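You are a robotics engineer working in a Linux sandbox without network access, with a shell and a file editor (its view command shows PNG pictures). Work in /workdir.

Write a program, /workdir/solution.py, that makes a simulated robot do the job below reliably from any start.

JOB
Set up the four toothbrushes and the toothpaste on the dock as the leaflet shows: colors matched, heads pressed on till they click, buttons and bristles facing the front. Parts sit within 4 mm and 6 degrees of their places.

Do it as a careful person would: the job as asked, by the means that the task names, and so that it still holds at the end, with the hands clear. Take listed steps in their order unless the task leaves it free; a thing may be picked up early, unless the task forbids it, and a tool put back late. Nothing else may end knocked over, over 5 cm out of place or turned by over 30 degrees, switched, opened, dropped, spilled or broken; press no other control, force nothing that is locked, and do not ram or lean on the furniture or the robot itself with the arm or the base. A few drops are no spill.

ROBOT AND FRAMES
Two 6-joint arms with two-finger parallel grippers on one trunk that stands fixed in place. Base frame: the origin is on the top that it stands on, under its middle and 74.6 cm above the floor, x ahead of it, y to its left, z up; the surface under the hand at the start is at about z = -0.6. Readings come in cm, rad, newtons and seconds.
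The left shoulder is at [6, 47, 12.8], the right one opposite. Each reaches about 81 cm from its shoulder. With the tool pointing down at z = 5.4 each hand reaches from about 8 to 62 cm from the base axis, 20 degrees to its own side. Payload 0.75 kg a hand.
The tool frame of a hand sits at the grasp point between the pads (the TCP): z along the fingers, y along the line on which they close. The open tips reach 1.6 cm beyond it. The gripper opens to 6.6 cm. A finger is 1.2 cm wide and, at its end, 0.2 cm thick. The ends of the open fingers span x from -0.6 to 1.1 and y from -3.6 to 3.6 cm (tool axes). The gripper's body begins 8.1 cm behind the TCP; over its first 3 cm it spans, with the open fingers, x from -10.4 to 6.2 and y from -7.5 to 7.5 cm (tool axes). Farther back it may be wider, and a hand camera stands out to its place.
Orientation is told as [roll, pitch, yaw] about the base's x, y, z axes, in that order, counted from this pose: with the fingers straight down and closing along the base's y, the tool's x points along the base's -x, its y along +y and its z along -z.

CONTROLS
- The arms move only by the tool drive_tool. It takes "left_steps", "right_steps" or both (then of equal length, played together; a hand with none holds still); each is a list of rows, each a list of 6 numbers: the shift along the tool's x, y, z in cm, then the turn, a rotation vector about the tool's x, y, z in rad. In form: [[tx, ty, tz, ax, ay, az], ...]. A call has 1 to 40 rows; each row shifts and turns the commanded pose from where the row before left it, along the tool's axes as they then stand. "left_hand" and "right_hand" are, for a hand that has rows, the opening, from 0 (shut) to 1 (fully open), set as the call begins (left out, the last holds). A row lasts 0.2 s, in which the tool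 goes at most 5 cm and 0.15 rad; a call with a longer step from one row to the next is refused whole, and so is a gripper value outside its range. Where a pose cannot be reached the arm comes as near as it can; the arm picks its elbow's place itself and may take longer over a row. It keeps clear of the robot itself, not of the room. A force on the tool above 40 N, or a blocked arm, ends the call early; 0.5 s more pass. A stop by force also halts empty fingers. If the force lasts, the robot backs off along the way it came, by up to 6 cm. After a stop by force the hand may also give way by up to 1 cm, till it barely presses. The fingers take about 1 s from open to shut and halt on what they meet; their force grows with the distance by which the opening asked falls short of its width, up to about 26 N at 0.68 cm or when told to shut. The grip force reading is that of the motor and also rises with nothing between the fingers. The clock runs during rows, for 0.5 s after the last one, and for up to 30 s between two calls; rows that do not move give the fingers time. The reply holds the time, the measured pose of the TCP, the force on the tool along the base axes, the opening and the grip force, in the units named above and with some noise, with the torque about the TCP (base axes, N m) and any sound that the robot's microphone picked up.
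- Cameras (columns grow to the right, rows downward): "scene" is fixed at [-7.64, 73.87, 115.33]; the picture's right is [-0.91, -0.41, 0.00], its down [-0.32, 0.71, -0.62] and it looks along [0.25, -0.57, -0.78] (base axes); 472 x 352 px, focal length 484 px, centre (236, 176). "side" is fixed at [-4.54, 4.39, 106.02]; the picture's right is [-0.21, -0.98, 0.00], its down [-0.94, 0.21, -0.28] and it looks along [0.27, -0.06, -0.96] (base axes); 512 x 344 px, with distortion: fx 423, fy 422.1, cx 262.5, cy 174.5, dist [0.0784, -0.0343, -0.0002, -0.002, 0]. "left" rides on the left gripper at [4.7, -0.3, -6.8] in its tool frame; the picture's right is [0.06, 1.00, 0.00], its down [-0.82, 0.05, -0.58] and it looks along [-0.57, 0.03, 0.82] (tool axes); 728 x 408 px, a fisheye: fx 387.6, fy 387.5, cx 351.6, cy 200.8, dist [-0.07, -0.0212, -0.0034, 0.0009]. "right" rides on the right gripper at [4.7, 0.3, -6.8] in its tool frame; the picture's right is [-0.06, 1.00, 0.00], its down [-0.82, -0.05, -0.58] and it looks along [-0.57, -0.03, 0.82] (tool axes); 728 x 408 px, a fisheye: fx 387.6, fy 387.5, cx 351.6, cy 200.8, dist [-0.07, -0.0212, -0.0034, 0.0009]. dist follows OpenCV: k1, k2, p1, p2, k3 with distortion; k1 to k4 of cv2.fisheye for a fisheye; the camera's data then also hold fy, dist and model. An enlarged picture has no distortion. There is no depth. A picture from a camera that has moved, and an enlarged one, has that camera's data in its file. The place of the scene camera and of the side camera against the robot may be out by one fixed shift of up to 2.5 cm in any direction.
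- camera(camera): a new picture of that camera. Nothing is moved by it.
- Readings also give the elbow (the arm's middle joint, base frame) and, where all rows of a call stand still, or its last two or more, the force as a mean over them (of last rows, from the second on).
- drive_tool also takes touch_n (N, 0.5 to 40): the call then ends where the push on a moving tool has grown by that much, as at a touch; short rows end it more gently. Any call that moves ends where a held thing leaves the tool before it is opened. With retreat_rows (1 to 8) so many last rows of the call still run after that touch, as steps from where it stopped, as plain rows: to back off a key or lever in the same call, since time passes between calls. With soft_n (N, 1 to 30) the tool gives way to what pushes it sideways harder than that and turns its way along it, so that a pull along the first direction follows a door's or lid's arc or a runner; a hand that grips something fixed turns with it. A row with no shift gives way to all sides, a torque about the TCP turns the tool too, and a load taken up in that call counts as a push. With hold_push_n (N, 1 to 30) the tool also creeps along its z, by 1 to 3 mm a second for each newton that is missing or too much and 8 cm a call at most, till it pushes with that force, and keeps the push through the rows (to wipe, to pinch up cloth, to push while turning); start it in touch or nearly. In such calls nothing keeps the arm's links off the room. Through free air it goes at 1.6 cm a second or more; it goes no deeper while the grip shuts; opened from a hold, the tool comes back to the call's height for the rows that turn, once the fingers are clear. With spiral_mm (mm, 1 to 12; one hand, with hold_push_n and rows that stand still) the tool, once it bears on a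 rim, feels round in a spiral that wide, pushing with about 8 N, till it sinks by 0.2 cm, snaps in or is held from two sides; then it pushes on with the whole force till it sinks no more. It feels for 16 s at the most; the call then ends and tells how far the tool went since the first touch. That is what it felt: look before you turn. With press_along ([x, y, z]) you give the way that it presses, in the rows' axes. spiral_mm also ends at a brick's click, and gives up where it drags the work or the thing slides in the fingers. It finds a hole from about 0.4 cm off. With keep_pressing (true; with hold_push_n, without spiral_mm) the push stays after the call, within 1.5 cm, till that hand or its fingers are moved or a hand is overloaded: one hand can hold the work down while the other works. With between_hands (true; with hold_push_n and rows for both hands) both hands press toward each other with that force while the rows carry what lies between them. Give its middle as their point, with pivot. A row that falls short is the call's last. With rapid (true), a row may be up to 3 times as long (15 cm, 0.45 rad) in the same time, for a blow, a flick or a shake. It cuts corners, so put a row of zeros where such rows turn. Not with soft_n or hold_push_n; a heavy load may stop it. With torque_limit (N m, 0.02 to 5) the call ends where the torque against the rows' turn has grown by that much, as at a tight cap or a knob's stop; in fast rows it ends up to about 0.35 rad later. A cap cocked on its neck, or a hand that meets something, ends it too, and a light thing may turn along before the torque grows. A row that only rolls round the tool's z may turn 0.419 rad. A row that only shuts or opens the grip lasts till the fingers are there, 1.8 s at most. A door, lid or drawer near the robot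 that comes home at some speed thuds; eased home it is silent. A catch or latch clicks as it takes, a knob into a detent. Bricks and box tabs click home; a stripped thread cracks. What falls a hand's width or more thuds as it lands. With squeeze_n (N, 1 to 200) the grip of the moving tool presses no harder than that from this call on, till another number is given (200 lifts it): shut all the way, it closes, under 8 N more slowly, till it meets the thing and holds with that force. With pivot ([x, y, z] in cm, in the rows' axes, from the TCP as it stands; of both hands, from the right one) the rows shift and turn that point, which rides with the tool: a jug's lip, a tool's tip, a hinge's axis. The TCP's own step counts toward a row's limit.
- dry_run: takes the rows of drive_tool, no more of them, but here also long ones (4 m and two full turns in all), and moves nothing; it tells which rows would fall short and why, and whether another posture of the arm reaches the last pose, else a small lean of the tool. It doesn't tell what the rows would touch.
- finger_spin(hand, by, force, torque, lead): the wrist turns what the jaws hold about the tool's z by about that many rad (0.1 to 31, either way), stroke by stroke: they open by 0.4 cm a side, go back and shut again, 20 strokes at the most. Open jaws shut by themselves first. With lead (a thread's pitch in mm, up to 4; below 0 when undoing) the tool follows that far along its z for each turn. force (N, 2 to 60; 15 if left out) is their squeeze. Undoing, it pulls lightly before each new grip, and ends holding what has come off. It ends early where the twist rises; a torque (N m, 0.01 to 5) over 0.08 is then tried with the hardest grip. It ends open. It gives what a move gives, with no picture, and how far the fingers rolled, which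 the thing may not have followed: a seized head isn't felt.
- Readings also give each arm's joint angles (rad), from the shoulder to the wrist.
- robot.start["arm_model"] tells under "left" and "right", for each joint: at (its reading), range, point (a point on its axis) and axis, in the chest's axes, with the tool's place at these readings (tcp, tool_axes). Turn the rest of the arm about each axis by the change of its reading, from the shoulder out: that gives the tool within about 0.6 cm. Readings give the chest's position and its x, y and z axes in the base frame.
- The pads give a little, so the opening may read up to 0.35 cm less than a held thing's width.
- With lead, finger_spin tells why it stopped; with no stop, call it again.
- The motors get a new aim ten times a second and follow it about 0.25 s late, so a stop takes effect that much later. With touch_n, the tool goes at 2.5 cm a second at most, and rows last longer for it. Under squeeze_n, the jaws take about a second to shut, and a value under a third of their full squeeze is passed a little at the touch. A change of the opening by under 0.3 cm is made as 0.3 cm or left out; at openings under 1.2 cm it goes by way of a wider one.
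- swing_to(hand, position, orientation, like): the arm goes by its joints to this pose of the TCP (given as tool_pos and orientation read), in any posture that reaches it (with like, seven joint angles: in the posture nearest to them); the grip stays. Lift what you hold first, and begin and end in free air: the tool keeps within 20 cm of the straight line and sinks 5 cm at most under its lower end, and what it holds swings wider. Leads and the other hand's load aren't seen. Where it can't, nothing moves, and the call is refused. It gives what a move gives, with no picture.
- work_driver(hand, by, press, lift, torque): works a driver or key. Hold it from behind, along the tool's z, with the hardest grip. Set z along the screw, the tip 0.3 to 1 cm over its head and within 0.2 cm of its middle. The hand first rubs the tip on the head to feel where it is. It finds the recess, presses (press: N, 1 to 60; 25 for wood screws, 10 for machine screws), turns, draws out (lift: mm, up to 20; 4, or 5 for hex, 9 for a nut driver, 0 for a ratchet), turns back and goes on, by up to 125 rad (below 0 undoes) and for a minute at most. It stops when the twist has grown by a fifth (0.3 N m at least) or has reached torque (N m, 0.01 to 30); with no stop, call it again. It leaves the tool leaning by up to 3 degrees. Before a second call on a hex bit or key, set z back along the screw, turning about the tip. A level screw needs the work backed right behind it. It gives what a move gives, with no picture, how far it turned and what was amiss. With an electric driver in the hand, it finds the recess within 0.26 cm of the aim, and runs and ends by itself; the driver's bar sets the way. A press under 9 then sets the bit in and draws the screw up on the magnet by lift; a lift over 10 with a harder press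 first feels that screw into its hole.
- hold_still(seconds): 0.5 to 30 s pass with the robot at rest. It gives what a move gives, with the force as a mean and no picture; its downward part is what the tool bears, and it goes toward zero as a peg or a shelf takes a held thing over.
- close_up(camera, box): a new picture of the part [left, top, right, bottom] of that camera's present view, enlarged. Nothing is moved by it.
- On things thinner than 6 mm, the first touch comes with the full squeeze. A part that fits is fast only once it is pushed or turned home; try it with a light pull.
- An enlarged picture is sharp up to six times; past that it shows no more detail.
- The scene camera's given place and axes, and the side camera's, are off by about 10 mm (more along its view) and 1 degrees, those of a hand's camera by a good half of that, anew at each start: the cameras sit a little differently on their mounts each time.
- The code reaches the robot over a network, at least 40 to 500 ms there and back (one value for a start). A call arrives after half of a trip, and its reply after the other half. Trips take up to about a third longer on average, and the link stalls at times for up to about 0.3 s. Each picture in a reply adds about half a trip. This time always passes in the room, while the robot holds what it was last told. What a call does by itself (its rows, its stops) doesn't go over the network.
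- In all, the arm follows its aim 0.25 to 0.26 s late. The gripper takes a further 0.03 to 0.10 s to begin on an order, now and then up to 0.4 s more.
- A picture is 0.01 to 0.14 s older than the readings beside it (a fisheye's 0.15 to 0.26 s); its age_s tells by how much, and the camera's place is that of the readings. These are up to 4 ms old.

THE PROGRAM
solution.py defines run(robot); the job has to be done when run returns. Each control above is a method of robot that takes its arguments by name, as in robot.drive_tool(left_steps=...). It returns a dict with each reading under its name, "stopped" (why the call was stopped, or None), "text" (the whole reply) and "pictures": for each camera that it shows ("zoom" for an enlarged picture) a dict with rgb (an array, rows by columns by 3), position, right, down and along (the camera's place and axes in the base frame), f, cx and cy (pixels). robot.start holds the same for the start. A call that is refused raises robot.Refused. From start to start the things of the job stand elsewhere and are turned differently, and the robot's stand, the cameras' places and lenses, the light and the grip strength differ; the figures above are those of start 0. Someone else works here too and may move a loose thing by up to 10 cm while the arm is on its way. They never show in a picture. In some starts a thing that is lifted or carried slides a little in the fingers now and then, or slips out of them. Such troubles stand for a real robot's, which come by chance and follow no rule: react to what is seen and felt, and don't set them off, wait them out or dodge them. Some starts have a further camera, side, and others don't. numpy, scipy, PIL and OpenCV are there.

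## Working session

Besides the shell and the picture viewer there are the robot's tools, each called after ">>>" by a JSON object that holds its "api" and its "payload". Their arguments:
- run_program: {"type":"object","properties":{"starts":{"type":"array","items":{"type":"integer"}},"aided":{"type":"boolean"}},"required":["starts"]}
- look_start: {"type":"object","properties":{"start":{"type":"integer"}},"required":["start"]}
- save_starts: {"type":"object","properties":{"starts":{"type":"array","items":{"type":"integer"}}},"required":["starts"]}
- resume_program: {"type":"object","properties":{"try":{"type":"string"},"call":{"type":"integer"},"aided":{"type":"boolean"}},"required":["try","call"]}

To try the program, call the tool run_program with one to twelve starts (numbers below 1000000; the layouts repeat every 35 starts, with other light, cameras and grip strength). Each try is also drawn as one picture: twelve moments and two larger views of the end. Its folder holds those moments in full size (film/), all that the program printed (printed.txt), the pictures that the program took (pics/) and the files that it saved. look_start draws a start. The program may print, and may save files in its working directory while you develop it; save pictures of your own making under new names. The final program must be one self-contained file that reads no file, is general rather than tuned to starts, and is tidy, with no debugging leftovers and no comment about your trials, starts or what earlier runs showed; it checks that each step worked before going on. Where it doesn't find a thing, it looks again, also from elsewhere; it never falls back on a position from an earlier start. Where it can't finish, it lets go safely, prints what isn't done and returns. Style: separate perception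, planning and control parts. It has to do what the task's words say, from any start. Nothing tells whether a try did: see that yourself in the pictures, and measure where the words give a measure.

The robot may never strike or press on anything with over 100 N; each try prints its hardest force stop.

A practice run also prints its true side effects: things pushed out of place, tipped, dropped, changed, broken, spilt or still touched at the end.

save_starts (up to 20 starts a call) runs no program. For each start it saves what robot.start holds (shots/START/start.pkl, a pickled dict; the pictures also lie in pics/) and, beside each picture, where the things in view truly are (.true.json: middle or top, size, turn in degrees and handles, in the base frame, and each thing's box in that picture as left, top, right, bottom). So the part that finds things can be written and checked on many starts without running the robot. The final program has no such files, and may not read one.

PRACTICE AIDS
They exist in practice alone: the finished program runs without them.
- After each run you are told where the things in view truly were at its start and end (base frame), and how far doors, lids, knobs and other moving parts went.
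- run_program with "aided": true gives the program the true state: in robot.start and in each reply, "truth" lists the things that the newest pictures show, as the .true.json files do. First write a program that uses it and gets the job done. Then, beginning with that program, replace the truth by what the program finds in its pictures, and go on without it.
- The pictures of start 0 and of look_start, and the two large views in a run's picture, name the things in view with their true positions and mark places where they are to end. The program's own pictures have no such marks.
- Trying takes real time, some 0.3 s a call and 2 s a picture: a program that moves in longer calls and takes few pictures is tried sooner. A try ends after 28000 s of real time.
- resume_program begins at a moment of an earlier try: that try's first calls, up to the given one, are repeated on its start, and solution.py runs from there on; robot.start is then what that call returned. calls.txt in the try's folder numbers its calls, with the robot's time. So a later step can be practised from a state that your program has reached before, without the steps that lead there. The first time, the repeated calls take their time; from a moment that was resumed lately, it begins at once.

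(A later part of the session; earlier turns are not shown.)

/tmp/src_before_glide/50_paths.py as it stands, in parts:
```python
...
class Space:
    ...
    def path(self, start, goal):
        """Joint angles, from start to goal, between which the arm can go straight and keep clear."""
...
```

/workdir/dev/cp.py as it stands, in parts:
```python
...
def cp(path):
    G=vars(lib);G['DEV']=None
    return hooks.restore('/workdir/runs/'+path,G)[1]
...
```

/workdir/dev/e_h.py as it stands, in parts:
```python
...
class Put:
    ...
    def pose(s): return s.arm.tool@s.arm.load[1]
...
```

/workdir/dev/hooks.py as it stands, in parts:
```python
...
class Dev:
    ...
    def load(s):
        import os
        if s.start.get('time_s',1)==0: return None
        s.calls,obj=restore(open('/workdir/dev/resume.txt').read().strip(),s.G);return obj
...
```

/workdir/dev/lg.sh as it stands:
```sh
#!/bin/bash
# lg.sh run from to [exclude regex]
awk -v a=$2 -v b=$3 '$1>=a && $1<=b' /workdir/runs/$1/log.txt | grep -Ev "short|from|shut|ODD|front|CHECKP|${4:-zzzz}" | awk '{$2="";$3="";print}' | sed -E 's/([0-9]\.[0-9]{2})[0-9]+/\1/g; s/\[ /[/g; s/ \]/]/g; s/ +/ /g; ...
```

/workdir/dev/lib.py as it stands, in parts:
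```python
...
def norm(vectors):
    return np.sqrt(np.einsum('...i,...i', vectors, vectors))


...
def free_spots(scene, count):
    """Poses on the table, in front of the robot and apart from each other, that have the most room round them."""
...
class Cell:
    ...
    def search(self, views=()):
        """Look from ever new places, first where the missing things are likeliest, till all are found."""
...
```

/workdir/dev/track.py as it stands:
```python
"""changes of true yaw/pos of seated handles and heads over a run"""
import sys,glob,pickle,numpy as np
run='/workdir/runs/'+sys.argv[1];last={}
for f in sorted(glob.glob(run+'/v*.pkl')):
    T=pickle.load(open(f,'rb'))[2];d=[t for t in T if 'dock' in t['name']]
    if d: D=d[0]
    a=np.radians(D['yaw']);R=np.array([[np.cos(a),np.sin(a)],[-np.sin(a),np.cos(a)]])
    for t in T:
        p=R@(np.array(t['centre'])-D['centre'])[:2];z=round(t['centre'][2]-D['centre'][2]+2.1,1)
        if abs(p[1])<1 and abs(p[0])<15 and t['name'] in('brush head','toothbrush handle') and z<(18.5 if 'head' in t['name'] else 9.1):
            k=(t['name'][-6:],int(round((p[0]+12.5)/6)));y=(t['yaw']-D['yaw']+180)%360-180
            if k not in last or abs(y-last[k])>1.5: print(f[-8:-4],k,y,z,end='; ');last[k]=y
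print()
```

```bash
cd /workdir && for s in 28 15 5 31; do echo == $s; python3 dev/track.py 034_start$s; done; cat dev/hooks.py dev/e_find.py; grep -n "TWIST.*head" runs/034_start28/log.txt | cut -c1-120
```

```text
== 28
0145 ('handle', 3) 1.0 8.9; 0179 ('handle', 2) 1.0 8.9; 0212 ('handle', 1) -1.0 8.9; 0249 ('handle', 0) 0.0 8.9; 0420 ('h head', 0) -1.0 18.1; 0465 ('handle', 1) 15.0 8.9; 0484 ('handle', 1) 18.0 8.9; 0500 ('h head', 1) -1.0 18.2; 0536 ('handle', 2) -24.0 8.9; 0596 ('handle', 2) -22.0 8.9; 0693 ('handle', 2) -24.0 8.9; 0733 ('handle', 2) -22.0 8.9; 0870 ('handle', 2) -24.0 8.9; 0909 ('handle', 2) -22.0 8.9; 0967 ('handle', 2) -25.0 8.9; 0989 ('handle', 2) -21.0 8.9; 1350 ('handle', 2) -23.0 8.9; 1365 ('handle', 2) -14.0 8.9; 1404 ('handle', 2) -17.0 8.9; 1409 ('handle', 2) -19.0 8.9; 1416 ('handle', 2) -17.0 8.9; 1772 ('handle', 1) 9.0 8.9; 1772 ('h head', 1) -10.0 18.2; 1781 ('handle', 1) 0.0 8.9; 1781 ('h head', 1) -19.0 18.2; 1792 ('handle', 2) -7.0 8.9; 1801 ('handle', 2) 0.0 8.9; 
== 15
0128 ('handle', 0) 0.0 8.9; 0163 ('handle', 1) 1.0 8.9; 0196 ('handle', 2) 0.0 8.9; 0235 ('handle', 3) 14.0 8.9; 0253 ('handle', 3) -45.0 8.9; 0268 ('handle', 3) 12.0 8.9; 0285 ('handle', 3) 0.0 8.9; 0508 ('handle', 2) -3.0 8.9; 0571 ('h head', 1) 3.0 18.1; 0629 ('h head', 0) 2.0 18.1; 0718 ('handle', 2) 4.0 8.9; 0726 ('handle', 2) 2.0 8.9; 0744 ('handle', 2) -1.0 8.9; 
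== 5
0127 ('handle', 0) -2.0 8.9; 0167 ('handle', 1) 0.0 8.9; 0206 ('handle', 2) 1.0 9.0; 0242 ('handle', 3) 0.0 9.0; 0570 ('h head', 0) -3.0 18.1; 0648 ('h head', 1) 0.0 18.1; 
== 31
0103 ('handle', 3) 0.0 8.9; 0139 ('handle', 2) 1.0 8.9; 0177 ('handle', 1) 5.0 8.9; 0198 ('handle', 1) 0.0 8.9; 0229 ('handle', 0) 0.0 8.9; 0431 ('handle', 0) -3.0 8.9; 0431 ('h head', 0) -5.0 18.1; 0492 ('h head', 1) 0.0 18.1; 0605 ('handle', 2) -1.0 8.9; 0682 ('h head', 0) -7.0 18.1; 0684 ('handle', 0) -5.0 8.9; 0688 ('h head', 0) -9.0 18.1; 
"""development hooks: logging and saving of views"""
import sys,pickle,time,traceback,numpy as np,cv2
np.set_printoptions(precision=3,suppress=True,linewidth=200)
class Dev:
    def __init__(s,robot,G):
        s.f=open('log.txt','a');s.G=G;s.n=0;s.setbacks=0;s.limit=eval(open('/workdir/dev/limit.txt').read());s.odd=None;s.t=0;s.truth=robot.start.get('truth');s.calls=0;s.robot=robot;s.start=robot.start;s.Refused=robot.Refused
        G['LOG']=s.log;G['SHOW']=s.show;G['DEV']=s
    def __getattr__(s,name):
        def call(**k):
            s.calls+=1;r=getattr(s.robot,name)(**k);s.t=r.get('time_s',s.t);s.truth=r.get('truth',s.truth);s.last=r
            odd=[l for l in r['text'].split('\n') if l.strip() and not l.startswith(('time_s','left_','right_','chest ','right joints','left joints'))]
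            if odd and odd!=getattr(s,'odd',None) and name!='close_up' or 'ound' in r['text'] and name=='close_up' and 'round' not in r['text']: s.log('ODD',name,odd)
            if s.t>s.limit[0] or s.setbacks>s.limit[1]: s.limit=(9e9,9e9);raise SystemError('dev limit')
            return r
        return call
    def log(s,*a):
        s.setbacks+=a[0]=='SETBACK'
        print('%4d %6.1f %5.0f'%(s.calls,s.t,time.process_time()),*[round(float(x),3) if isinstance(x,(float,np.floating)) else x for x in a],file=s.f,flush=True)
    def show(s,tag,view,*pairs):
        same=getattr(s,'shown',None) is view if 'shown' in vars(s) else False
        im=s.im=s.im if same else view.rgb[...,::-1].copy();s.shown=view
        for (shape,pose),col in zip(pairs,[(0,255,0),(0,0,255),(255,255,0),(0,255,255)]*9):
            if pose is None: continue
            e,_=s.G['visible_edges'](view,shape,pose,())
            for u in view.project(s.G['apply'](pose,e[:,:3])): cv2.circle(im,tuple(int(a) for a in np.round(u*8)),10,col,-1,cv2.LINE_AA,3)
        cv2.drawContours(im,cv2.findContours(view.free,cv2.RETR_LIST,cv2.CHAIN_APPROX_SIMPLE)[0],-1,(255,0,255),1)
        cv2.imwrite('v%04d_%s.jpg'%(s.calls,tag.replace(' ','_')),im)
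        pickle.dump((s.pack(view),[(a.name,b) for a,b in pairs],s.truth),open('v%04d.pkl'%s.calls,'wb'))
    def pack(s,v): return dict(rgb=cv2.imencode('.png',v.rgb)[1],free=cv2.imencode('.png',v.free)[1],f=v.f,centre=v.centre,pose=v.pose,q=getattr(v,'q',None),side=getattr(v,'side',None),white=v.white)
    def save(s,obj,tag=''):
        """checkpoint: pickle with shapes, robot and classes by name"""
        G=s.G;names={id(v):k for k,v in G.items() if isinstance(v,G['Shape']) or (isinstance(v,type) and v.__module__==G['Shape'].__module__)}
        class P(pickle.Pickler):
            def persistent_id(p,o):
                if o is s: return 'DEV'
                if id(o) in names: return names[id(o)]
                if isinstance(o,np.ndarray) and o.dtype==np.uint8 and o.size>1e5: return ('im',cv2.imencode('.jpg' if o.ndim==3 else '.png',o,[cv2.IMWRITE_JPEG_QUALITY,98] if o.ndim==3 else [])[1].tobytes())
        with open('cp%04d.pkl'%s.calls,'wb') as f: P(f).dump((s.calls,obj))
        s.log('CHECKPOINT',tag)
    def load(s):
        import os
        if s.start.get('time_s',1)==0: return None
        s.calls,obj=restore(open('/workdir/dev/resume.txt').read().strip(),s.G);return obj
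def restore(path,G):
    class U(pickle.Unpickler):
        def persistent_load(u,k): return G.get(k) if isinstance(k,str) else cv2.imdecode(np.frombuffer(k[1],np.uint8),-1)
    return U(open(path,'rb')).load()
def compare(s,thing,pose):
    """truth minus estimate, for aided runs"""
    G=s.G
    if not s.truth or vars(s).get('W') is None: return ''
    key={'head':'brush head','cover':'head cover'}.get(thing.shape.name,thing.shape.name)
    m=(pose@G['up'](thing.shape.height/2))[:3,3];T=[(G['apply'](s.W,np.array([t['centre']]))[0]-m,t) for t in s.truth if key in t['name']]
    T=[a for a in T if G['norm'](a[0])<2]
    if not T: return ''
    d,t=T[0];return '| T %s tilt %s'%(d.round(2),t['tilt'])+(' dyaw %.1f'%np.degrees(G['wrap'](np.radians(t['yaw'])+G['yaw_of'](s.W)-G['yaw_of'](pose))) if t['tilt']<10 and key in('brush head','handle','dock') else '')
Dev.compare=compare
def setup(robot):
    c=DEV.load()
    if c: DEV.W=c.W;return c
    c=Job(robot);c.wake();views=c.calibrate();c.W=None
    if robot.start.get('truth'):
        d=[t for t in robot.start['truth'] if 'dock' in t['name']][0];c.W=c.scene.dock.pose@inverse(upright(*d['centre'][:2],d['yaw']*DEG,d['centre'][2]-2.1))
    DEV.W=c.W
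    try: c.search(views)
    finally:
        for p in c.scene.parts: LOG('FOUND',p.name,*([p.middle.round(1),round(tilt_of(p.pose)/DEG),DEV.compare(p,p.pose)] if p.pose is not None else []))
    DEV.save(c,'setup');return c
def experiment(robot): setup(robot)
529: 404  811.3    60 TWIST blue head left 12.746 12.746 pitch 60.809 [-0.633  0.186  1.53  -0.461  1.262  1.278]
598: 455  903.5    63 TWIST pink head right 53.5 53.5 pitch 59.508 [ 1.187  0.682  0.75  -0.328  1.225  0.559]
615: 467  931.7    63 TWIST pink head right 1.0 1.0 pitch 59.787 [ 1.138  0.619  0.858 -0.174  1.114  0.3  ]
639: 486  960.6    64 TWIST pink head left 1.323 1.323 pitch 74.974 [-0.845  0.378  1.225 -0.191  1.407  0.942]
696: 528 1044.6    67 TWIST green head right -28.5 -28.5 pitch 59.654 [ 1.079  0.37   1.267 -0.07   0.934  0.057]
712: 538 1066.2    67 TWIST green head right 0.021 0.021 pitch 59.335 [ 1.177  0.425  1.19  -0.379  1.067  0.732]
736: 557 1094.3    68 TWIST green head left -0.318 -0.318 pitch 74.971 [-1.09   0.536  0.985  0.244  1.467 -0.93 ]
760: 578 1131.8    69 TWIST green head right 1.344 1.344 pitch 60.018 [ 0.942  0.461  1.172  0.357  1.097 -0.895]
785: 598 1167.9    69 TWIST green head right -1.82 -1.82 pitch 60.224 [ 1.103  0.38   1.299 -0.151  0.912  0.229]
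809: 617 1195.9    70 TWIST green head right -0.553 -0.553 pitch 74.365 [ 1.048  0.571  0.923  0.024  1.337 -0.203]
833: 636 1224.8    70 TWIST green head left 0.41 0.41 pitch 75.762 [-1.072  0.509  1.028  0.194  1.419 -0.729]
857: 655 1257.2    71 TWIST green head right 0.974 0.974 pitch 75.025 [ 1.038  0.592  0.887  0.052  1.372 -0.362]
882: 675 1293.3    71 TWIST green head right -1.805 -1.805 pitch 74.607 [ 1.049  0.576  0.915  0.024  1.344 -0.225]
906: 695 1325.3    72 TWIST green head left 0.504 0.504 pitch 75.434 [-1.098  0.57   0.926  0.259  1.53  -1.088]
930: 714 1357.6    73 TWIST green head right -0.241 -0.241 pitch 74.927 [ 1.006  0.639  0.804  0.142  1.456 -0.757]
955: 735 1397.7    73 TWIST green head right -0.102 -0.102 pitch 74.717 [ 1.085  0.577  0.915 -0.08   1.345  0.197]
979: 754 1425.9    74 TWIST green head right -0.424 -0.424 pitch 74.814 [ 1.072  0.577  0.914 -0.042  1.343 -0.001]
1003: 774 1457.2    74 TWIST green head right 0.724 0.724 pitch 59.829 [ 1.209  0.493  1.123 -0.461  1.166  0.946]
1027: 793 1485.7    75 TWIST green head right -0.208 -0.208 pitch 60.011 [ 0.917  0.528  1.064  0.422  1.229 -1.099]
1051: 813 1519.7    76 TWIST green head right 0.061 0.061 pitch 75.069 [ 1.051  0.584  0.901  0.017  1.358 -0.189]
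1075: 833 1551.6    76 TWIST green head right 1.157 1.157 pitch 74.546 [ 1.087  0.576  0.919 -0.088  1.341  0.221]
1099: 853 1583.5    77 TWIST green head right -0.765 -0.765 pitch 74.946 [ 1.071  0.58   0.909 -0.04   1.348 -0.007]
1123: 872 1611.2    77 TWIST green head right 1.491 1.491 pitch 75.189 [ 1.104  0.603  0.868 -0.135  1.392  0.417]
1147: 892 1643.1    78 TWIST green head right 0.115 0.115 pitch 59.718 [ 1.181  0.444  1.204 -0.395  1.054  0.746]
1171: 911 1671.1    79 TWIST green head right -0.74 -0.74 pitch 74.825 [ 1.021  0.612  0.854  0.103  1.404 -0.583]
1195: 930 1701.3    79 TWIST green head right -0.201 -0.201 pitch 60.062 [ 1.147  0.408  1.259 -0.295  0.973  0.518]
1219: 949 1731.0    80 TWIST green head right -1.296 -1.296 pitch 74.828 [ 1.068  0.579  0.91  -0.031  1.345 -0.02 ]
1243: 969 1762.9    80 TWIST green head left 4.464 4.464 pitch 75.169 [-1.094  0.548  0.965  0.251  1.49  -1.023]
1267: 990 1802.7    81 TWIST green head right -1.129 -1.129 pitch 74.978 [ 0.994  0.683  0.726  0.178  1.528 -0.948]
1292:1011 1843.5    82 TWIST green head right 0.101 0.101 pitch 74.513 [ 1.103  0.589  0.896 -0.132  1.364  0.394]
1316:1030 1872.8    83 TWIST green head right 1.251 1.251 pitch 74.775 [ 1.108  0.601  0.873 -0.147  1.386  0.416]
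1340:1049 1900.9    83 TWIST green head right 0.282 0.282 pitch 74.879 [ 1.09   0.586  0.898 -0.094  1.358  0.206]
1364:1068 1928.7    84 TWIST green head right 0.064 0.064 pitch 74.735 [ 1.089  0.579  0.912 -0.095  1.349  0.203]
1388:1088 1959.9    84 TWIST green head right -1.207 -1.207 pitch 74.898 [ 1.084  0.581  0.906 -0.077  1.352  0.175]
1412:1107 1988.0    85 TWIST green head right 0.295 0.295 pitch 59.532 [ 1.153  0.402  1.273 -0.313  0.963  0.539]
1436:1126 2016.6    86 TWIST green head right -1.465 -1.465 pitch 74.601 [ 1.05   0.577  0.914  0.021  1.344 -0.218]
1460:1145 2046.0    86 TWIST green head right 0.589 0.589 pitch 60.061 [ 1.148  0.405  1.262 -0.298  0.974  0.535]
1521:1189 2118.8    89 TWIST orange head right 1.259 1.259 pitch 75.669 [ 1.014  0.353  1.223  0.014  1.277 -0.222]
```

```bash
cd /workdir && dev/lg.sh 034_start28 436 556 "hold|over|seat" | cut -c1-130
```

```text
447 down 1.71 [-.08 .09 1.48] tilt .4 [16.3, 20.3, 4.3]
449 down 1.4 [-.10 .02 1.49] tilt .4 [15.3, 19.9, 3.5]
452 refit pink handle .80 .09 [-.03 .05 -.03] tilt .3 | T [-. .03 -.14] tilt 0 dyaw -.5
452 refit pink head .90 1.0 [-.06 .17 .10] tilt .7 | T [. -.06 -.1] tilt 1 dyaw -5.5
455 refit pink head .83 .99 [.10 -.19 -.02] tilt .6 | T [-.11 .13 -.08] tilt 1 dyaw -5.5
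455 fine -3.5 | T [-.11 .13 -.08] tilt 1 dyaw -2.0
455 TWIST pink head right 53.5 53.5 pitch 59.50 [1.18 .68 .75 -.32 1.22 .55]
458 refit pink head .95 1.0 [-.09 .08 -.00] tilt .8 | T [-.02 . -.07] tilt 1 dyaw -2.0
460 at [-.07 -.00 .03 -.00 -.00 .00]
462 turned [.02 .05 .19 .00 .00 -.00]
465 refit pink handle .80 .16 [-.04 .02 -.05] tilt .1 | T [.02 -.01 -.12] tilt 0 dyaw 15.5
465 refit pink head .94 1.0 [-.04 -.03 -.13] tilt 1.3 | T [-.02 -.08 -.14] tilt 2 dyaw -2.2
467 refit pink head .94 1.0 [-.00 .01 -.03] tilt 1.6 | T [. -.03 -.1] tilt 2 dyaw -2.2
467 fine -.75 | T [. -.03 -.1] tilt 2 dyaw -1.5
467 TWIST pink head right 1.0 1.0 pitch 59.78 [1.13 .61 .85 -.17 1.11 .3]
469 refit pink head .95 1.0 [.01 .04 -.00] tilt 1.7 | T [-.02 -.08 -.1] tilt 2 dyaw -1.5
470 at [-.08 .02 -.03 -.00 -.00 -.00]
472 turned [.00 .11 .08 -. .00 -.00]
473 press 6 [.00 -.19 .02 -.00 .00 -.00] [4.4, 8.8, 1.0] .97 None
474 press 12 [.00 -.26 -.16 -.00 .00 -.00] [-.3, -.6, -.5] .97 None
475 press 16 [-.01 -.28 -.28 -.00 .00 -.00] [2.9, 6.9, 6.7] .97 None
476 press 20 [-.03 -.30 -.67 -.01 .01 -.00] [3.8, 8.0, 8.9] .97 None
477 press 23 [-.10 -.40 -.91 -.01 .01 -.00] [-2.6, -6.2, 6.3] .97 None
478 press 26 [-.06 -.40 -1.00 -.00 .00 -.00] [-3.4, -7.9, 8.7] .97 None
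479 press 29 [-.06 -.41 -1.02 -.00 .00 -.01] [5.3, 13.2, 20.2] .97 None
480 press 32 [-.07 -.44 -1.06 -.01 .00 -.00] [-4.0, -10.4, 11.5] .97 None
484 refit pink handle .77 .14 [-.05 .04 .] tilt .7 | T [.1 .02 -.17] tilt 0 dyaw 18.5
484 refit pink head .95 1.0 [-.02 .09 -.00] tilt .8 | T [.04 -.02 -.16] tilt 1 dyaw -1.1
486 refit pink head .90 1.0 [-.00 -.00 -.04] tilt .8 | T [.04 -.03 -.11] tilt 1 dyaw -1.1
486 fine -1.0 | T [.04 -.03 -.11] tilt 1 dyaw -.1
486 TWIST pink head left 1.32 1.32 pitch 74.97 [-.84 .37 1.22 -.19 1.40 .94]
489 refit pink head .91 1.0 [.03 -.05 .02] tilt 1.4 | T [-.04 .02 -.14] tilt 1 dyaw -.1
490 at [.03 -.03 .11 .00 .00 .00]
492 turned [.02 .02 -.00 -.00 -.00 .00]
493 press 6 [.09 -.03 -.00 -.00 -. .00] [2.4, -3.6, 12.3] .97 None
494 press 12 [.08 -.00 -.00 -.00 .00 .00] [3.8, -4.2, 16.3] .97 None
495 press 16 [.07 -.03 -.01 -.00 .00 .] [3.4, -4.0, 19.1] .97 None
496 press 20 [.08 .06 -.32 .00 .00 -.00] [3.9, -4.4, 18.3] .97 snap
500 refit pink handle .81 .08 [-.14 -.01 -.01] tilt .2 | T [.01 .16 -.16] tilt 0 dyaw 18.5
500 refit pink head .93 .82 [-.00 -.01 .07] tilt .8 | T [.02 .04 -.12] tilt 1 dyaw -.4
500 DONE pink head [-.06 -.10 .07 -.01 .00 -.] None
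503 refit green head .80 1.0 [.04 -.22 -.23] tilt 89.8
504 refit green head .84 1.0 [.12 .14 .65] tilt 96.1
504 PICK green head 1.08 right 1 pitch 63.93 [23.17 1.33 1.95] [1.26 .46 1.74 -.11 .44 .10]
507 refit green head .93 1.0 [.1 -.02 -.23] tilt 94.3
509 at [.09 .13 -.15 .00 -.00 .00]
522 down 1.71 [-.05 -.02 1.74] tilt .8 [1.8, .8, 5.3]
524 down 1.4 [.00 -.00 1.46] tilt .6 [1.7, .8, 4.9]
527 refit green handle .83 .08 [-.06 .08 -.00] tilt .4 | T [-.07 -.24 -.23] tilt 0 dyaw .3
527 refit green head .88 1.0 [-.02 .04 .07] tilt .3
528 refit green head .86 1.0 [-.00 .00 .01] tilt .7
528 fine 8.5
528 TWIST green head right -28.5 -28.5 pitch 59.65 [1.07 .37 1.26 -.07 .93 .05]
530 refit green head .94 1.0 [-.03 -.09 -.10] tilt 1.0
531 at [.02 -.09 -.05 .00 -.00 .00]
533 turned [.03 .10 -.00 .00 .00 -.00]
536 refit green handle .76 .11 [-.00 .01 -.07] tilt .0 | T [-.09 -.12 -.16] tilt 0 dyaw -23.7
536 refit green head .84 1.0 [-.03 .08 -.05] tilt .9
538 refit green head .90 1.0 [-.01 -.06 -.04] tilt 1.3
538 fine .25
538 TWIST green head right .02 .02 pitch 59.33 [1.17 .42 1.19 -.37 1.06 .73]
540 refit green head .8 1.0 [.04 .04 .03] tilt .9
541 at [-.10 .02 -.08 -.00 -. .00]
543 turned [.10 .04 .00 -.00 -. .]
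544 press 6 [.09 -.03 -.17 -. -.00 -.] [1.2, 7.2, 9.4] .94 None
545 press 12 [.07 -.14 -.73 -.00 .00 -.00] [1.7, 2.9, 10.9] .94 None
546 press 16 [.08 -.05 -.90 -.00 .00 -.00] [3.4, 8.8, 18.0] .94 None
547 press 20 [.07 -.03 -.95 -.00 -.00 -.00] [.3, .0, 17.2] .94 None
548 press 23 [.05 -.08 -1.16 -.00 .00 -.00] [.4, 5.3, 20.3] .94 None
549 press 26 [.05 -.07 -1.46 -.00 .00 -.00] [3.5, 7.2, 22.4] .94 None
550 press 29 [.05 -.02 -1.48 -.00 -.00 -.00] [3.3, 9.1, 28.4] .94 None
551 press 32 [.06 -.03 -1.48 -.00 -.00 -.00] [2.4, 3.6, 28.2] .94 None
555 refit green handle .88 .13 [-.00 -.00 -.06] tilt .1 | T [-.09 -.11 -.17] tilt 0 dyaw -23.7
555 refit green head .86 .83 [.09 .01 -.01] tilt .3
```

```bash
cd /workdir && for s in 15 5 31; do echo == $s; grep -E "TWIST.*head|snap|PUT.*head" runs/034_start$s/log.txt | grep -v ODD| awk '{print $1,$4,$5,$6,$7,$8,$9,$10,$11}' | tr '\n' ';'; done; for r in runs/03[0-3]*; do echo; echo $r; python3 dev/track.py ${r#runs/} 2>/dev/null| cut -c1-400;  grep -E "TWIST.*head" $r/log.txt | awk '{print $1,$5,$8}' | tr '\n' ';'; done
```

```text
== 15
404 PUT orange head True 0.0 hold 3.331 45.457;443 TWIST orange head left 11.251 11.251 pitch 75.144;455 press 23 [-0.021 -0.002 -1.473 0.011 0.005 -0.003];472 PUT green head True 70.0 hold 2.506 15.854;500 TWIST green head left -70.746 -70.746 pitch 74.625;510 TWIST green head right 1.013 1.013 pitch 60.422;522 press 26 [-0.083 -0.141 -1.474 -0.009 0.006 0.003];539 PUT pink head True 0.0 hold 3.291 58.855;554 TWIST pink head right -6.0 -6.0 pitch 59.044;567 press 29 [-0.122 -0.135 -1.411 -0.016 0.003 0.009];583 PUT blue head True 0.0 hold 3.323 59.957;613 TWIST blue head right 0.25 0.25 pitch 59.831;625 press 29 [-0.037 -0.153 -1.463 -0.015 0.007 0.006];== 5
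399 PUT orange head True 0.0 hold 3.395 59.447;416 TWIST orange head left 0.497 0.497 pitch 60.238;431 press 29 [ 0.023 -0.052 -1.646 0.002 0.007;448 PUT green head True -80.0 hold 2.584 15.985;471 TWIST green head left 64.497 64.497 pitch 60.439;484 TWIST green head right -0.16 -0.16 pitch 60.858;495 press 23 [-0.046 -0.108 -1.516 -0.012 0.004 -0.001];524 PUT blue head True -130.0 hold 2.56 29.118;539 TWIST blue head left 65.261 65.261 pitch 60.344;552 TWIST blue head left 2.933 2.933 pitch 59.437;566 press 29 [ 0.038 0.023 -1.443 0.011 0.008;583 PUT pink head True -100.0 hold 3.581 flipped;603 TWIST pink head left 98.991 98.991 pitch 75.857;615 TWIST pink head right 0.093 0.093 pitch 72.852;634 TWIST pink head right 2.826 2.826 pitch 60.785;644 press 23 [-0.021 -0.139 -0.543 -0.013 0.008 0.002];== 31
375 PUT blue head False -0.773 hold 4.467 20.601;398 PUT blue head True 0.0 hold 3.265 73.669;414 TWIST blue head left 0.021 0.021 pitch 69.928;427 press 32 [ 0.019 0.054 -1.434 0. 0.005;444 PUT pink head True 0.0 hold 2.437 29.902;478 TWIST pink head left -0.0 -0.0 pitch 60.743;488 press 23 [ 0.038 -0.006 -1.43 0.007 0.001;506 PUT green head True -0.0 hold 4.218 20.441;559 PUT green head True -0.0 hold 4.263 17.944;589 TWIST green head left -6.743 -6.743 pitch 57.839;601 press 29 [ 0.072 -0.031 -1.483 0.003 -0.001;618 PUT orange head True 0.0 hold 3.32 44.542;639 TWIST orange head left -1.003 -1.003 pitch 59.847;649 press 20 [ 0.06 0.041 -1.297 0.009 -0.002;
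runs/030_start31


runs/031_start31


runs/032_start15


runs/032_start28


runs/032_start31


runs/032_start5


runs/033_start15


runs/033_start28


runs/033_start31


runs/033_start5
```

```bash
cd /workdir && grep -n -B12 -A6 "SETBACK the .* arm was stopped" runs/034_start5/log.txt | cut -c1-220 | head -40; python3 - <<'E'
import glob,re,numpy as np
out={}
for r in glob.glob('/workdir/runs/034*/log.txt'):
    L=open(r).read().split('\n');kind=None
    for i,l in enumerate(L):
        m=re.search(r'(PICK|TWIST) \w+ (\w+)',l)
        if m: kind=m[1][0]+m[2]
        if re.search(r'\d   at \[',l):
            j=max(k for k in range(i) if 'short' in L[k]);v=np.array(re.findall(r'\[([^\]]*)\]',L[j])[-1].split(),float)
            a=np.array(re.findall(r'\[([^\]]*)\]',l)[0].split(),float)[:3]
            out.setdefault(kind,[]).append((round(np.linalg.norm(v),2),round(np.linalg.norm(a),2)))
for k,v in out.items(): print(k,len(v),[tuple(map(float,x)) for x in sorted(v)[-6:]])
E
```

```text
669- 502  921.2    65   refit wood tray 0.655 0.735 [-0.202 -0.09   0.071] tilt 0.1 
670- 503  921.2    65   refit pink head 0.881 1.0 [ 0.026 -0.045 -0.078] tilt 100.2 | T [-0.14  0.17 -0.06] tilt 100
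671- 504  921.2    65   refit pink head 0.845 1.0 [ 0.006  0.001 -0.037] tilt 99.6 | T [-0.14  0.17 -0.06] tilt 100
672- 504  921.2    65   front 0 17 1.582 -1.913
673- 504  921.2    65   from 104.056 -8.558
674- 504  921.2    66 PICK pink head 10.921 right 5 pitch 79.618 [ 22.018 -42.971   2.073] [ 0.305 -0.218  2.615 -0.003  0.879  2.687]
675- 506  932.7    66     short right 1 [-8 -5  4  0 -4 -8] [-1  1 -1  1 -1  1] [ 0.02 -0.17  0.01]
676- 507  932.7    66   refit pink head 0.888 1.0 [0.004 0.072 0.266] tilt 101.4 | T [-0.18  0.11 -0.21] tilt 100
677- 508  935.5    66     short right 0.4 [ -9   8  14  -5 -15  17] [-1  1  1 -1 -1 -1] [-0.28 -0.31 -0.43]
678- 510  942.3    66   at [ 0.405  0.147 -0.514 -0.01   0.015 -0.017]
679- 511  943.3    66 ODD drive_tool ['stops so far: 1, the hardest at 55 N', 'stopped in row 1 (right hand): the force on the tool passed its limit at 55 N (the readings are from after the stop); the commanded pose is n
680- 512  944.2    66 ODD swing_to ['stops so far: 1, the hardest at 55 N']
681: 512  944.2    66 SETBACK the right arm was stopped: stopped in row 1 (right hand): the force on the tool passed its limit at 55 N (the readings are from after the stop); the commanded pose is now the measured one
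682- 513  947.4    67 ODD drive_tool ['stops so far: 1, the hardest at 55 N']
683- 513  947.4    67     short right 1 [ 3 -6  0 -2  0 -2] [ 1  1 -1  1 -1  1] [-0.05  0.05  0.2 ]
684- 514  948.9    67 ODD drive_tool ['stops so far: 1, the hardest at 55 N']
685- 515  948.9    67   refit clear cover 0.67 1.0 [ 0.115 -0.492  0.187] tilt 0.9 | T [0.18 0.41 0.1 ] tilt 0
686- 515  948.9    67   refit wood tray 0.899 0.55 [ 0.051 -0.065 -0.043] tilt 0.2 
687- 516  948.9    67   refit blue head 0.95 1.0 [-0.202 -0.173 -0.067] tilt 92.4 | T [-0.05  0.17 -0.05] tilt 94
Phandle 16 [(0.15, 0.15), (0.16, 0.16), (0.17, 0.16), (0.21, 0.16), (0.24, 0.05), (0.25, 0.18)]
Pring 17 [(0.13, 0.12), (0.13, 0.13), (0.16, 0.16), (0.2, 0.27), (0.42, 0.07), (0.54, 0.12)]
Phead 18 [(0.22, 0.16), (0.23, 0.19), (0.25, 0.18), (0.42, 0.22), (0.6, 0.67), (0.62, 0.19)]
Thead 55 [(0.23, 0.14), (0.24, 0.16), (0.26, 0.16), (0.31, 0.19), (0.41, 0.24), (0.5, 0.12)]
Pcover 22 [(0.16, 0.17), (0.17, 0.16), (0.21, 0.2), (0.22, 0.27), (0.28, 0.19), (0.28, 0.27)]
Ptoothpaste 3 [(0.13, 0.13), (0.18, 0.17), (0.26, 0.05)]
Thandle 8 [(0.09, 0.08), (0.09, 0.1), (0.12, 0.12), (0.12, 0.12), (0.15, 0.15), (0.18, 0.21)]
```

```bash
cd /workdir && cat dev/cp.py; ls runs/034_start31/cp*|tail -2; cat > /tmp/t.py <<'E'
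import sys; sys.path.insert(0,'/workdir/dev')
from cp import *
import glob
for s in (31,5,15,28):
  fs=sorted(glob.glob('/workdir/runs/034_start%d/cp*'%s))
  for f in fs[:1]+fs[-1:]:
    c=cp(f[14:]); print(f[14:],[p[:2,3] for p in free_spots(c.scene,4)],c.scene.dock.pose[:2,3],c.scene.tray.pose[:2,3])
E
python3 /tmp/t.py; cat src/50_paths.py
```

```text
"""load a checkpoint and views of a run offline"""
from sv import *
import hooks
def cp(path):
    G=vars(lib);G['DEV']=None
    return hooks.restore('/workdir/runs/'+path,G)[1]
def vw(run,n,white=np.array([200.,200,200])):
    d,pairs,truth=pickle.load(open('/workdir/runs/%s/v%04d.pkl'%(run,n),'rb'));v=unpack(d);v.white=d.get('white',white);v.pairs=pairs;v.truth=truth;return v
runs/034_start31/cp0724.pkl
runs/034_start31/cp0754.pkl
034_start31/cp0074.pkl [array([15.,  0.]), array([ 13., -10.]), array([21., 10.]), array([ 13., -20.])] [34.538 15.326] [ 36.702 -19.461]
034_start31/cp0754.pkl [array([15.,  0.]), array([ 13., -10.]), array([21., 10.]), array([ 13., -20.])] [34.629 15.455] [ 37.103 -20.23 ]
034_start5/cp0099.pkl [array([ 13., -10.]), array([41., -6.]), array([13., 16.]), array([ 13., -20.])] [29.454  5.157] [ 28.657 -31.349]
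034_start5/cp0951.pkl [array([41., -6.]), array([31., -8.]), array([ 13., -10.]), array([13., 16.])] [29.484  5.189] [ 28.582 -31.403]
034_start15/cp0097.pkl [array([41.,  0.]), array([13., 16.]), array([29., -4.]), array([ 13., -10.])] [25.275  6.73 ] [ 34.222 -21.391]
034_start15/cp1056.pkl [array([41.,  0.]), array([ 13., -14.]), array([13., 16.]), array([31., -4.])] [25.243  6.749] [ 34.054 -21.637]
034_start28/cp0120.pkl [array([15.,  8.]), array([13., -2.]), array([21., -8.]), array([41., 30.])] [34.001  1.144] [ 26.005 -28.094]
034_start28/cp1877.pkl [array([17.,  0.]), array([ 13., -10.]), array([13., 10.]), array([23., 12.])] [34.108  1.043] [ 26.038 -27.934]
# ======================================================================================
# Planning
# ======================================================================================

class Space:
    """The room that one arm has among the solids, its hand and load being covered by the given balls."""

    FAR = 3.0
    JOINT_REACH = np.array([45, 45, 35, 25, 25, 22])
    # Points of the hand (x, y, z), and how far the robot keeps each of them from the arm's foot.
    SHY = np.array([[0.2, 3.9, -3.4, 14.5], [0.2, -3.9, -3.4, 14.5], [-2, 0, 1.8, 12.7],
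                    [-1.8, 2.3, -13.9, 18.6], [-1.8, -2.3, -13.9, 18.6]])

    def __init__(self, kinematics, solids, balls, floor):
        self.kinematics, self.balls, self.floor = kinematics, balls, floor
        self.solids = [(shape, inverse(pose)) for shape, pose in solids]

    def clearances(self, q):
        """Middles of the balls that cover the arm, and the free distance round each, for joint angles (n x 6)."""
        elbow, wrist, tool = self.kinematics.links(q)
        shoulder, elbow, wrist = self.kinematics.base[:3, 3], elbow[:, None, :3, 3], wrist[:, None, :3, 3]
        shares = np.array([[0], [0.18], [0.36], [0.54], [0.72]])
        links = np.hstack([elbow + shares[:-1] * (shoulder - elbow), elbow + shares[1:] * (wrist - elbow)])
        hand = apply(tool, self.balls[:, :3])
        middles, radii = np.hstack([hand, links]), np.r_[self.balls[:, 3], np.full(links.shape[1], 3.5)]
        free = np.hstack([hand[..., 2] - self.floor, links[..., 2]])
        for shape, back in self.solids:
            free = np.minimum(free, shape.distance(middles @ back[:3, :3].T + back[:3, 3], self.FAR + 4))
        squares = (hand * hand).sum(2)[:, :, None] + (links * links).sum(2)[:, None] - 2 * hand @ links.swapaxes(1, 2)
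        free[:, :hand.shape[1]] = np.minimum(free[:, :hand.shape[1]], np.sqrt(np.abs(squares.min(2))) - 3.5
                                             + 9 * (self.balls[:, 2] < -13))
        shy = apply(tool, self.SHY[:, :3])
        from_foot = np.hypot(norm((shy - shoulder)[..., :2]), np.maximum(shy[..., 2] - 4, 0)) - self.SHY[:, 3]
        return np.hstack([middles, shy]), np.minimum(np.hstack([free - radii, from_foot]), self.FAR)

    def room(self, q):
        """The least free distance for each row of joint angles; -1 where they are out of range."""
        result = np.full(len(q), -1.0)
        usable = in_range(q)
        if usable.any():
            result[usable] = self.clearances(q[usable])[1].min(1)
        return result

    def length(self, first, last):
        return norm((last - first) * self.JOINT_REACH)

    def waypoints(self, q, count):
        """Random postures near q that are lifted or drawn back from it."""
        tool = self.kinematics.tool(q)
        size = RANDOM.uniform(2, 22, (count, 1))
        away = np.array([0, 0, 1]) - RANDOM.uniform(0, 0.9, (count, 1)) * tool[:3, 2] + RANDOM.normal(0, 0.2, (count, 3))
        tucked = q + size / 22 * (np.r_[q[0], -0.5, 1.2, q[3:]] - q + RANDOM.normal(0, 0.2, (count, 6)))
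        return np.vstack([self.kinematics.angles(shift(size * unit(away)) @ tool), tucked])

    def path(self, start, goal):
        """Joint angles, from start to goal, between which the arm can go straight and keep clear."""
        end_middles, end_free = self.clearances(np.array([start, goal]))

        def clear(q, margin):
            middles, free = self.clearances(q)
            needed = end_free[:, None] - 0.1 + 0.06 * margin * (norm(middles - end_middles[:, None]) - 0.5)
            return (free >= np.minimum(needed.min(0), margin)).all(1)

        for count, margin in ((8, 2.8), (20, 2.4), (40, 1.6), (50, 0.9)):
            nodes = np.vstack([self.waypoints(q, count) for q in (start, goal, (start + goal) / 2)])
            nodes = nodes[in_range(nodes)]
            nodes = np.vstack([start, goal, nodes[clear(nodes, margin)]])
            lengths = self.length(nodes[:, None], nodes) + 6
            checked = np.zeros(lengths.shape, bool)
            for _ in range(8 * count):
                before = dijkstra(lengths, indices=1, return_predecessors=True)[1]
                if before[0] < 0:
                    break
                route = [0]
                while route[-1] != 1:
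                    route.append(before[route[-1]])
                for a, b in zip(route, route[1:]):
                    if not checked[a, b] and not clear(np.linspace(nodes[a], nodes[b], int(lengths[a, b])), margin).all():
                        lengths[a, b] = lengths[b, a] = np.inf
                        break
                    checked[a, b] = True
                else:
                    return nodes[route]
        raise Setback('no clear path')


def in_range(q):
    """Whether the joints are within their ranges, with the wrist well ahead of the arm's own axis."""
    reach = UPPER_ARM[0] * np.cos(q[..., 1]) + UPPER_ARM[2] * np.sin(q[..., 1]) + FOREARM * np.sin(q[..., 1] + q[..., 2])
    return ((q > JOINT_LOW) & (q < JOINT_HIGH)).all(-1) & (reach > 7)


def vantages(space, targets, distances, elevations):
    """Random postures with room round the arm, from which its camera looks roughly at one of the targets."""
    found, count = np.zeros((0, 6)), 1500
    for stretch in (1, 1, 1.2, 1.5):
        camera = (shift(RANDOM.choice(targets, count)) @ turn(2, RANDOM.uniform(-np.pi, np.pi, count))
                  @ turn(0, np.pi / 2 + RANDOM.uniform(*elevations, count) * DEG) @ turn(2, RANDOM.normal(0, 0.45, count))
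                  @ shift(on_axis(-stretch * RANDOM.uniform(*distances, count)))
                  @ turn(0, RANDOM.normal(-0.12, 0.15, count)) @ turn(1, RANDOM.normal(0, 0.2, count)))
        q = space.kinematics.angles(camera @ inverse(space.kinematics.mount))
        found = np.vstack([found, q[space.room(q) > 2]])
        if len(found) > 150 / stretch ** 4:
            break
    return found


def stand_offs(space, q):
    """Random postures near q, with room round the arm, that keep a load nearly as upright."""
    count = 900
    moves = shift(RANDOM.normal([0, 0, 1], [10, 10, 3], (count, 3)) * RANDOM.uniform(0.3, 1.1, (count, 1)))
    q = space.kinematics.angles(moves @ space.kinematics.tool(q) @ turn(1, RANDOM.uniform(-0.15, 0.15, count)))
    return q[space.room(q) > 1.5]


def sharpness(points, eye):
    """How well a camera makes out things at these points, from 0 to 1."""
    return np.minimum(1, 40 / norm(points - eye)) ** 3


def cheapest(costs):
    """The index of the least cost."""
    if not np.isfinite(costs).any():
        raise Setback('no posture serves')
    return np.unravel_index(np.argmin(costs), costs.shape)
```

```bash
cd /workdir && awk '$1>=196 && $1<=290' runs/034_start15/log.txt | grep -E "front|from|fine|TWIST|PUT|PICK|DONE" | cut -c1-5,19-130; echo; for s in 5 15 28 31; do awk '/handle/{k=1} /head|ring|cover|paste/{k=0} k&&/ front /{e=$7} k&&/ from /{printf "(%s|%.0f,%.0f) ", e,$5,$6}' runs/034_start$s/log.txt; echo; echo; done
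```

```text
 202   front 0 0 1.131 1.131
 202   from -29.56 42.796
 202   fine 0.402 | T [-0.1  -0.11 -0.1 ] tilt 0 dyaw -0.7
 202 DONE green handle [ 0.078  0.057  0.011 -0.003  0.002  0.012] None
 208   front 0 14 0.142 0.0
 210   front 1 31 0.248 -1.005
 212   front 2 30 0.221 -0.856
 214   front 3 27 0.3 -0.871
 214   from 113.526 44.54
 214 PICK orange handle 0.695 left 1 pitch 78.008 [30.798 28.598 11.538] [-0.53  -0.168  2.195 -0.19   0.987  0.999]
 221 PUT orange handle True 0.0 hold 10.715  77.987 [-1.08   0.288  1.559  0.209  1.231 -1.238]
 239   front 0 19 0.319 0.146
 239   from 71.122 58.657
 241   front 1 32 0.47 -0.67
 241   from 73.657 44.113
 243   front 2 31 0.416 -0.688
 243   from 72.926 45.667
 245   front 3 32 0.46 -0.626
 245   from 73.742 41.127
 245 TWIST orange handle left -59.998 -59.998 pitch 51.824 [-0.757  0.222  1.97  -0.865  0.772  1.655]
 254   front 0 15 0.34 0.081
 254   from -73.685 21.079
 256   front 1 5 0.447 -1.138
 256   from -77.612 28.351
 258   front 2 5 0.373 -1.256
 258   from -81.678 39.473
 260   front 3 9 0.387 -0.685
 260   from -114.205 44.324
 260 TWIST orange handle left 57.296 57.296 pitch 52.09 [-0.751  0.587  1.364 -0.566  1.557  2.238]
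 269   front 0 20 0.265 0.162
 269   from -103.01 19.726
 271   front 1 6 0.249 -1.065
 274   front 2 7 0.668 -1.177
 274   from -62.375 34.648
 276   front 3 0 1.863 1.863
 276   from -20.575 43.992
 276   fine 5.39 | T [-0.02 -0.03 -0.07] tilt 0 dyaw -0.4
 276 TWIST orange handle left -12.41 -12.41 pitch 52.064 [-0.72   0.318  1.821 -0.789  1.018  1.848]
 287   front 0 0 1.069 1.069
 287   from 22.384 49.65
 287   fine 0.717 | T [-0.01 -0.16 -0.11] tilt 0 dyaw -0.6
 287 DONE orange handle [ 0.035  0.125  0.066  0.002 -0.003  0.01 ] None

(0.981|-45,43) (1.534|14,45) (1.331|15,27) (1.469|26,19) (1.077|19,54) (1.252|-33,41) (0.405|-110,34) (1.239|37,50) (1.223|-27,40) (1.089|-10,48) (1.047|-27,46) (1.107|-30,42) (1.478|-10,51) 

(0.873|-11,61) (1.898|23,48) (1.288|-16,47) (1.138|-0,50) (1.287|-13,42) (1.67|-27,25) (1.131|-30,43) (0.3|114,45) (0.319|71,59) (0.47|74,44) (0.416|73,46) (0.46|74,41) (0.34|-74,21) (0.447|-78,28) (0.373|-82,39) (0.387|-114,44) (0.265|-103,20) (0.668|-62,35) (1.863|-21,44) (1.069|22,50) (1.165|-13,49) (1.132|-19,38) (1.511|-10,39) (1.203|-29,37) 

(0.544|-63,46) (1.524|-38,41) (1.283|30,33) (0.859|29,59) (1.849|5,50) (1.227|-35,27) (1.134|-22,50) (1.357|28,27) (0.767|-17,66) (1.732|-7,57) (0.275|105,21) (0.257|168,51) (1.61|25,37) (1.244|-32,38) (0.788|-57,27) (1.904|-34,35) (1.5|-14,23) (1.296|-33,26) (1.196|35,38) (1.233|18,35) (1.587|-11,-7) (1.636|-1,-7) (1.73|8,15) (1.613|11,-8) (1.658|-1,-7) (1.377|31,17) (1.606|12,20) (1.586|2,22) (1.822|-9,27) (0.883|-6,57) (0.938|-2,54) (1.033|-27,51) (1.228|-29,37) 

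(0.629|-49,63) (1.679|-20,49) (1.134|32,39) (0.368|13,78) (1.436|14,50) (1.224|34,35) (0.928|-5,56) (1.015|45,26) (2.375|28,24) (1.255|34,28) (0.48|-66,48) (1.285|-23,55) (1.459|29,21) 
```

```bash
cd /workdir && cat > dev/heights.py <<'E'
"""true heights over their seats of heads and covers on the brushes, as they change"""
import sys,glob,pickle,numpy as np
for run in sorted(glob.glob('/workdir/runs/%s*'%sys.argv[1])):
  last={};print(run[14:])
  for f in sorted(glob.glob(run+'/v*_refit.jpg')):
    T=pickle.load(open(f[:-10]+'.pkl','rb'))[2];d=[t for t in T if 'dock' in t['name']]
    if d: D=d[0]
    a=np.radians(D['yaw']);R=np.array([[np.cos(a),np.sin(a)],[-np.sin(a),np.cos(a)]])
    for t in T:
        p=R@(np.array(t['centre'])-D['centre'])[:2];z=round(t['centre'][2]-D['centre'][2]-(16 if 'brush' in t['name'] else 16.4),1)
        if abs(p[1])<1 and abs(p[0])<15 and t['name'].endswith(sys.argv[2]) and -1<z<3:
            k=int(round((p[0]+12.5)/6))
            if k not in last or abs(z-last[k])>.05: print(f[-14:-10],k,z,end='; ');last[k]=z
  print()
E
python3 dev/heights.py 034 head; grep -h -A14 "TWIST.*head" runs/034*/log.txt | awk '/TWIST/{a=$9} /turned/{if (a>10||a<-10) print a,$0}' | cut -c1-90
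```

```text
034_start15
0552 1 1.3; 0571 1 0.0; 0612 0 1.4; 0629 0 0.0; 
034_start28
0399 0 1.4; 0420 0 0.0; 0452 1 1.5; 0484 1 0.4; 0500 1 0.1; 
034_start31
0411 0 1.5; 0431 0 0.0; 0475 1 1.4; 0492 1 0.0; 
034_start5
0537 0 1.5; 0549 0 1.6; 0570 0 0.0; 0600 1 1.5; 0612 1 1.6; 0633 1 0.5; 0648 1 0.0; 
11.251  450  757.7    61   turned [ 0.009 -0.023  0.037 -0.002  0.     0.   ]
-70.746  505  850.9    67   turned [-0.075 -0.074  0.052 -0.004  0.001 -0.001]
12.746  410  823.5    60   turned [-0.067  0.093  0.072  0.001  0.     0.001]
53.5  462  925.3    63   turned [ 0.023  0.055  0.199  0.004  0.001 -0.004]
-28.5  533 1059.8    67   turned [ 0.034  0.109 -0.006  0.003  0.002 -0.005]
64.497  478  882.3    64   turned [ 0.055 -0.027  0.051  0.    -0.003  0.003]
65.261  546 1011.5    70   turned [ 0.247 -0.08   0.238  0.    -0.    -0.003]
98.991  609 1135.2    73   turned [ 0.121  0.012  0.244  0.001 -0.003 -0.002]
```

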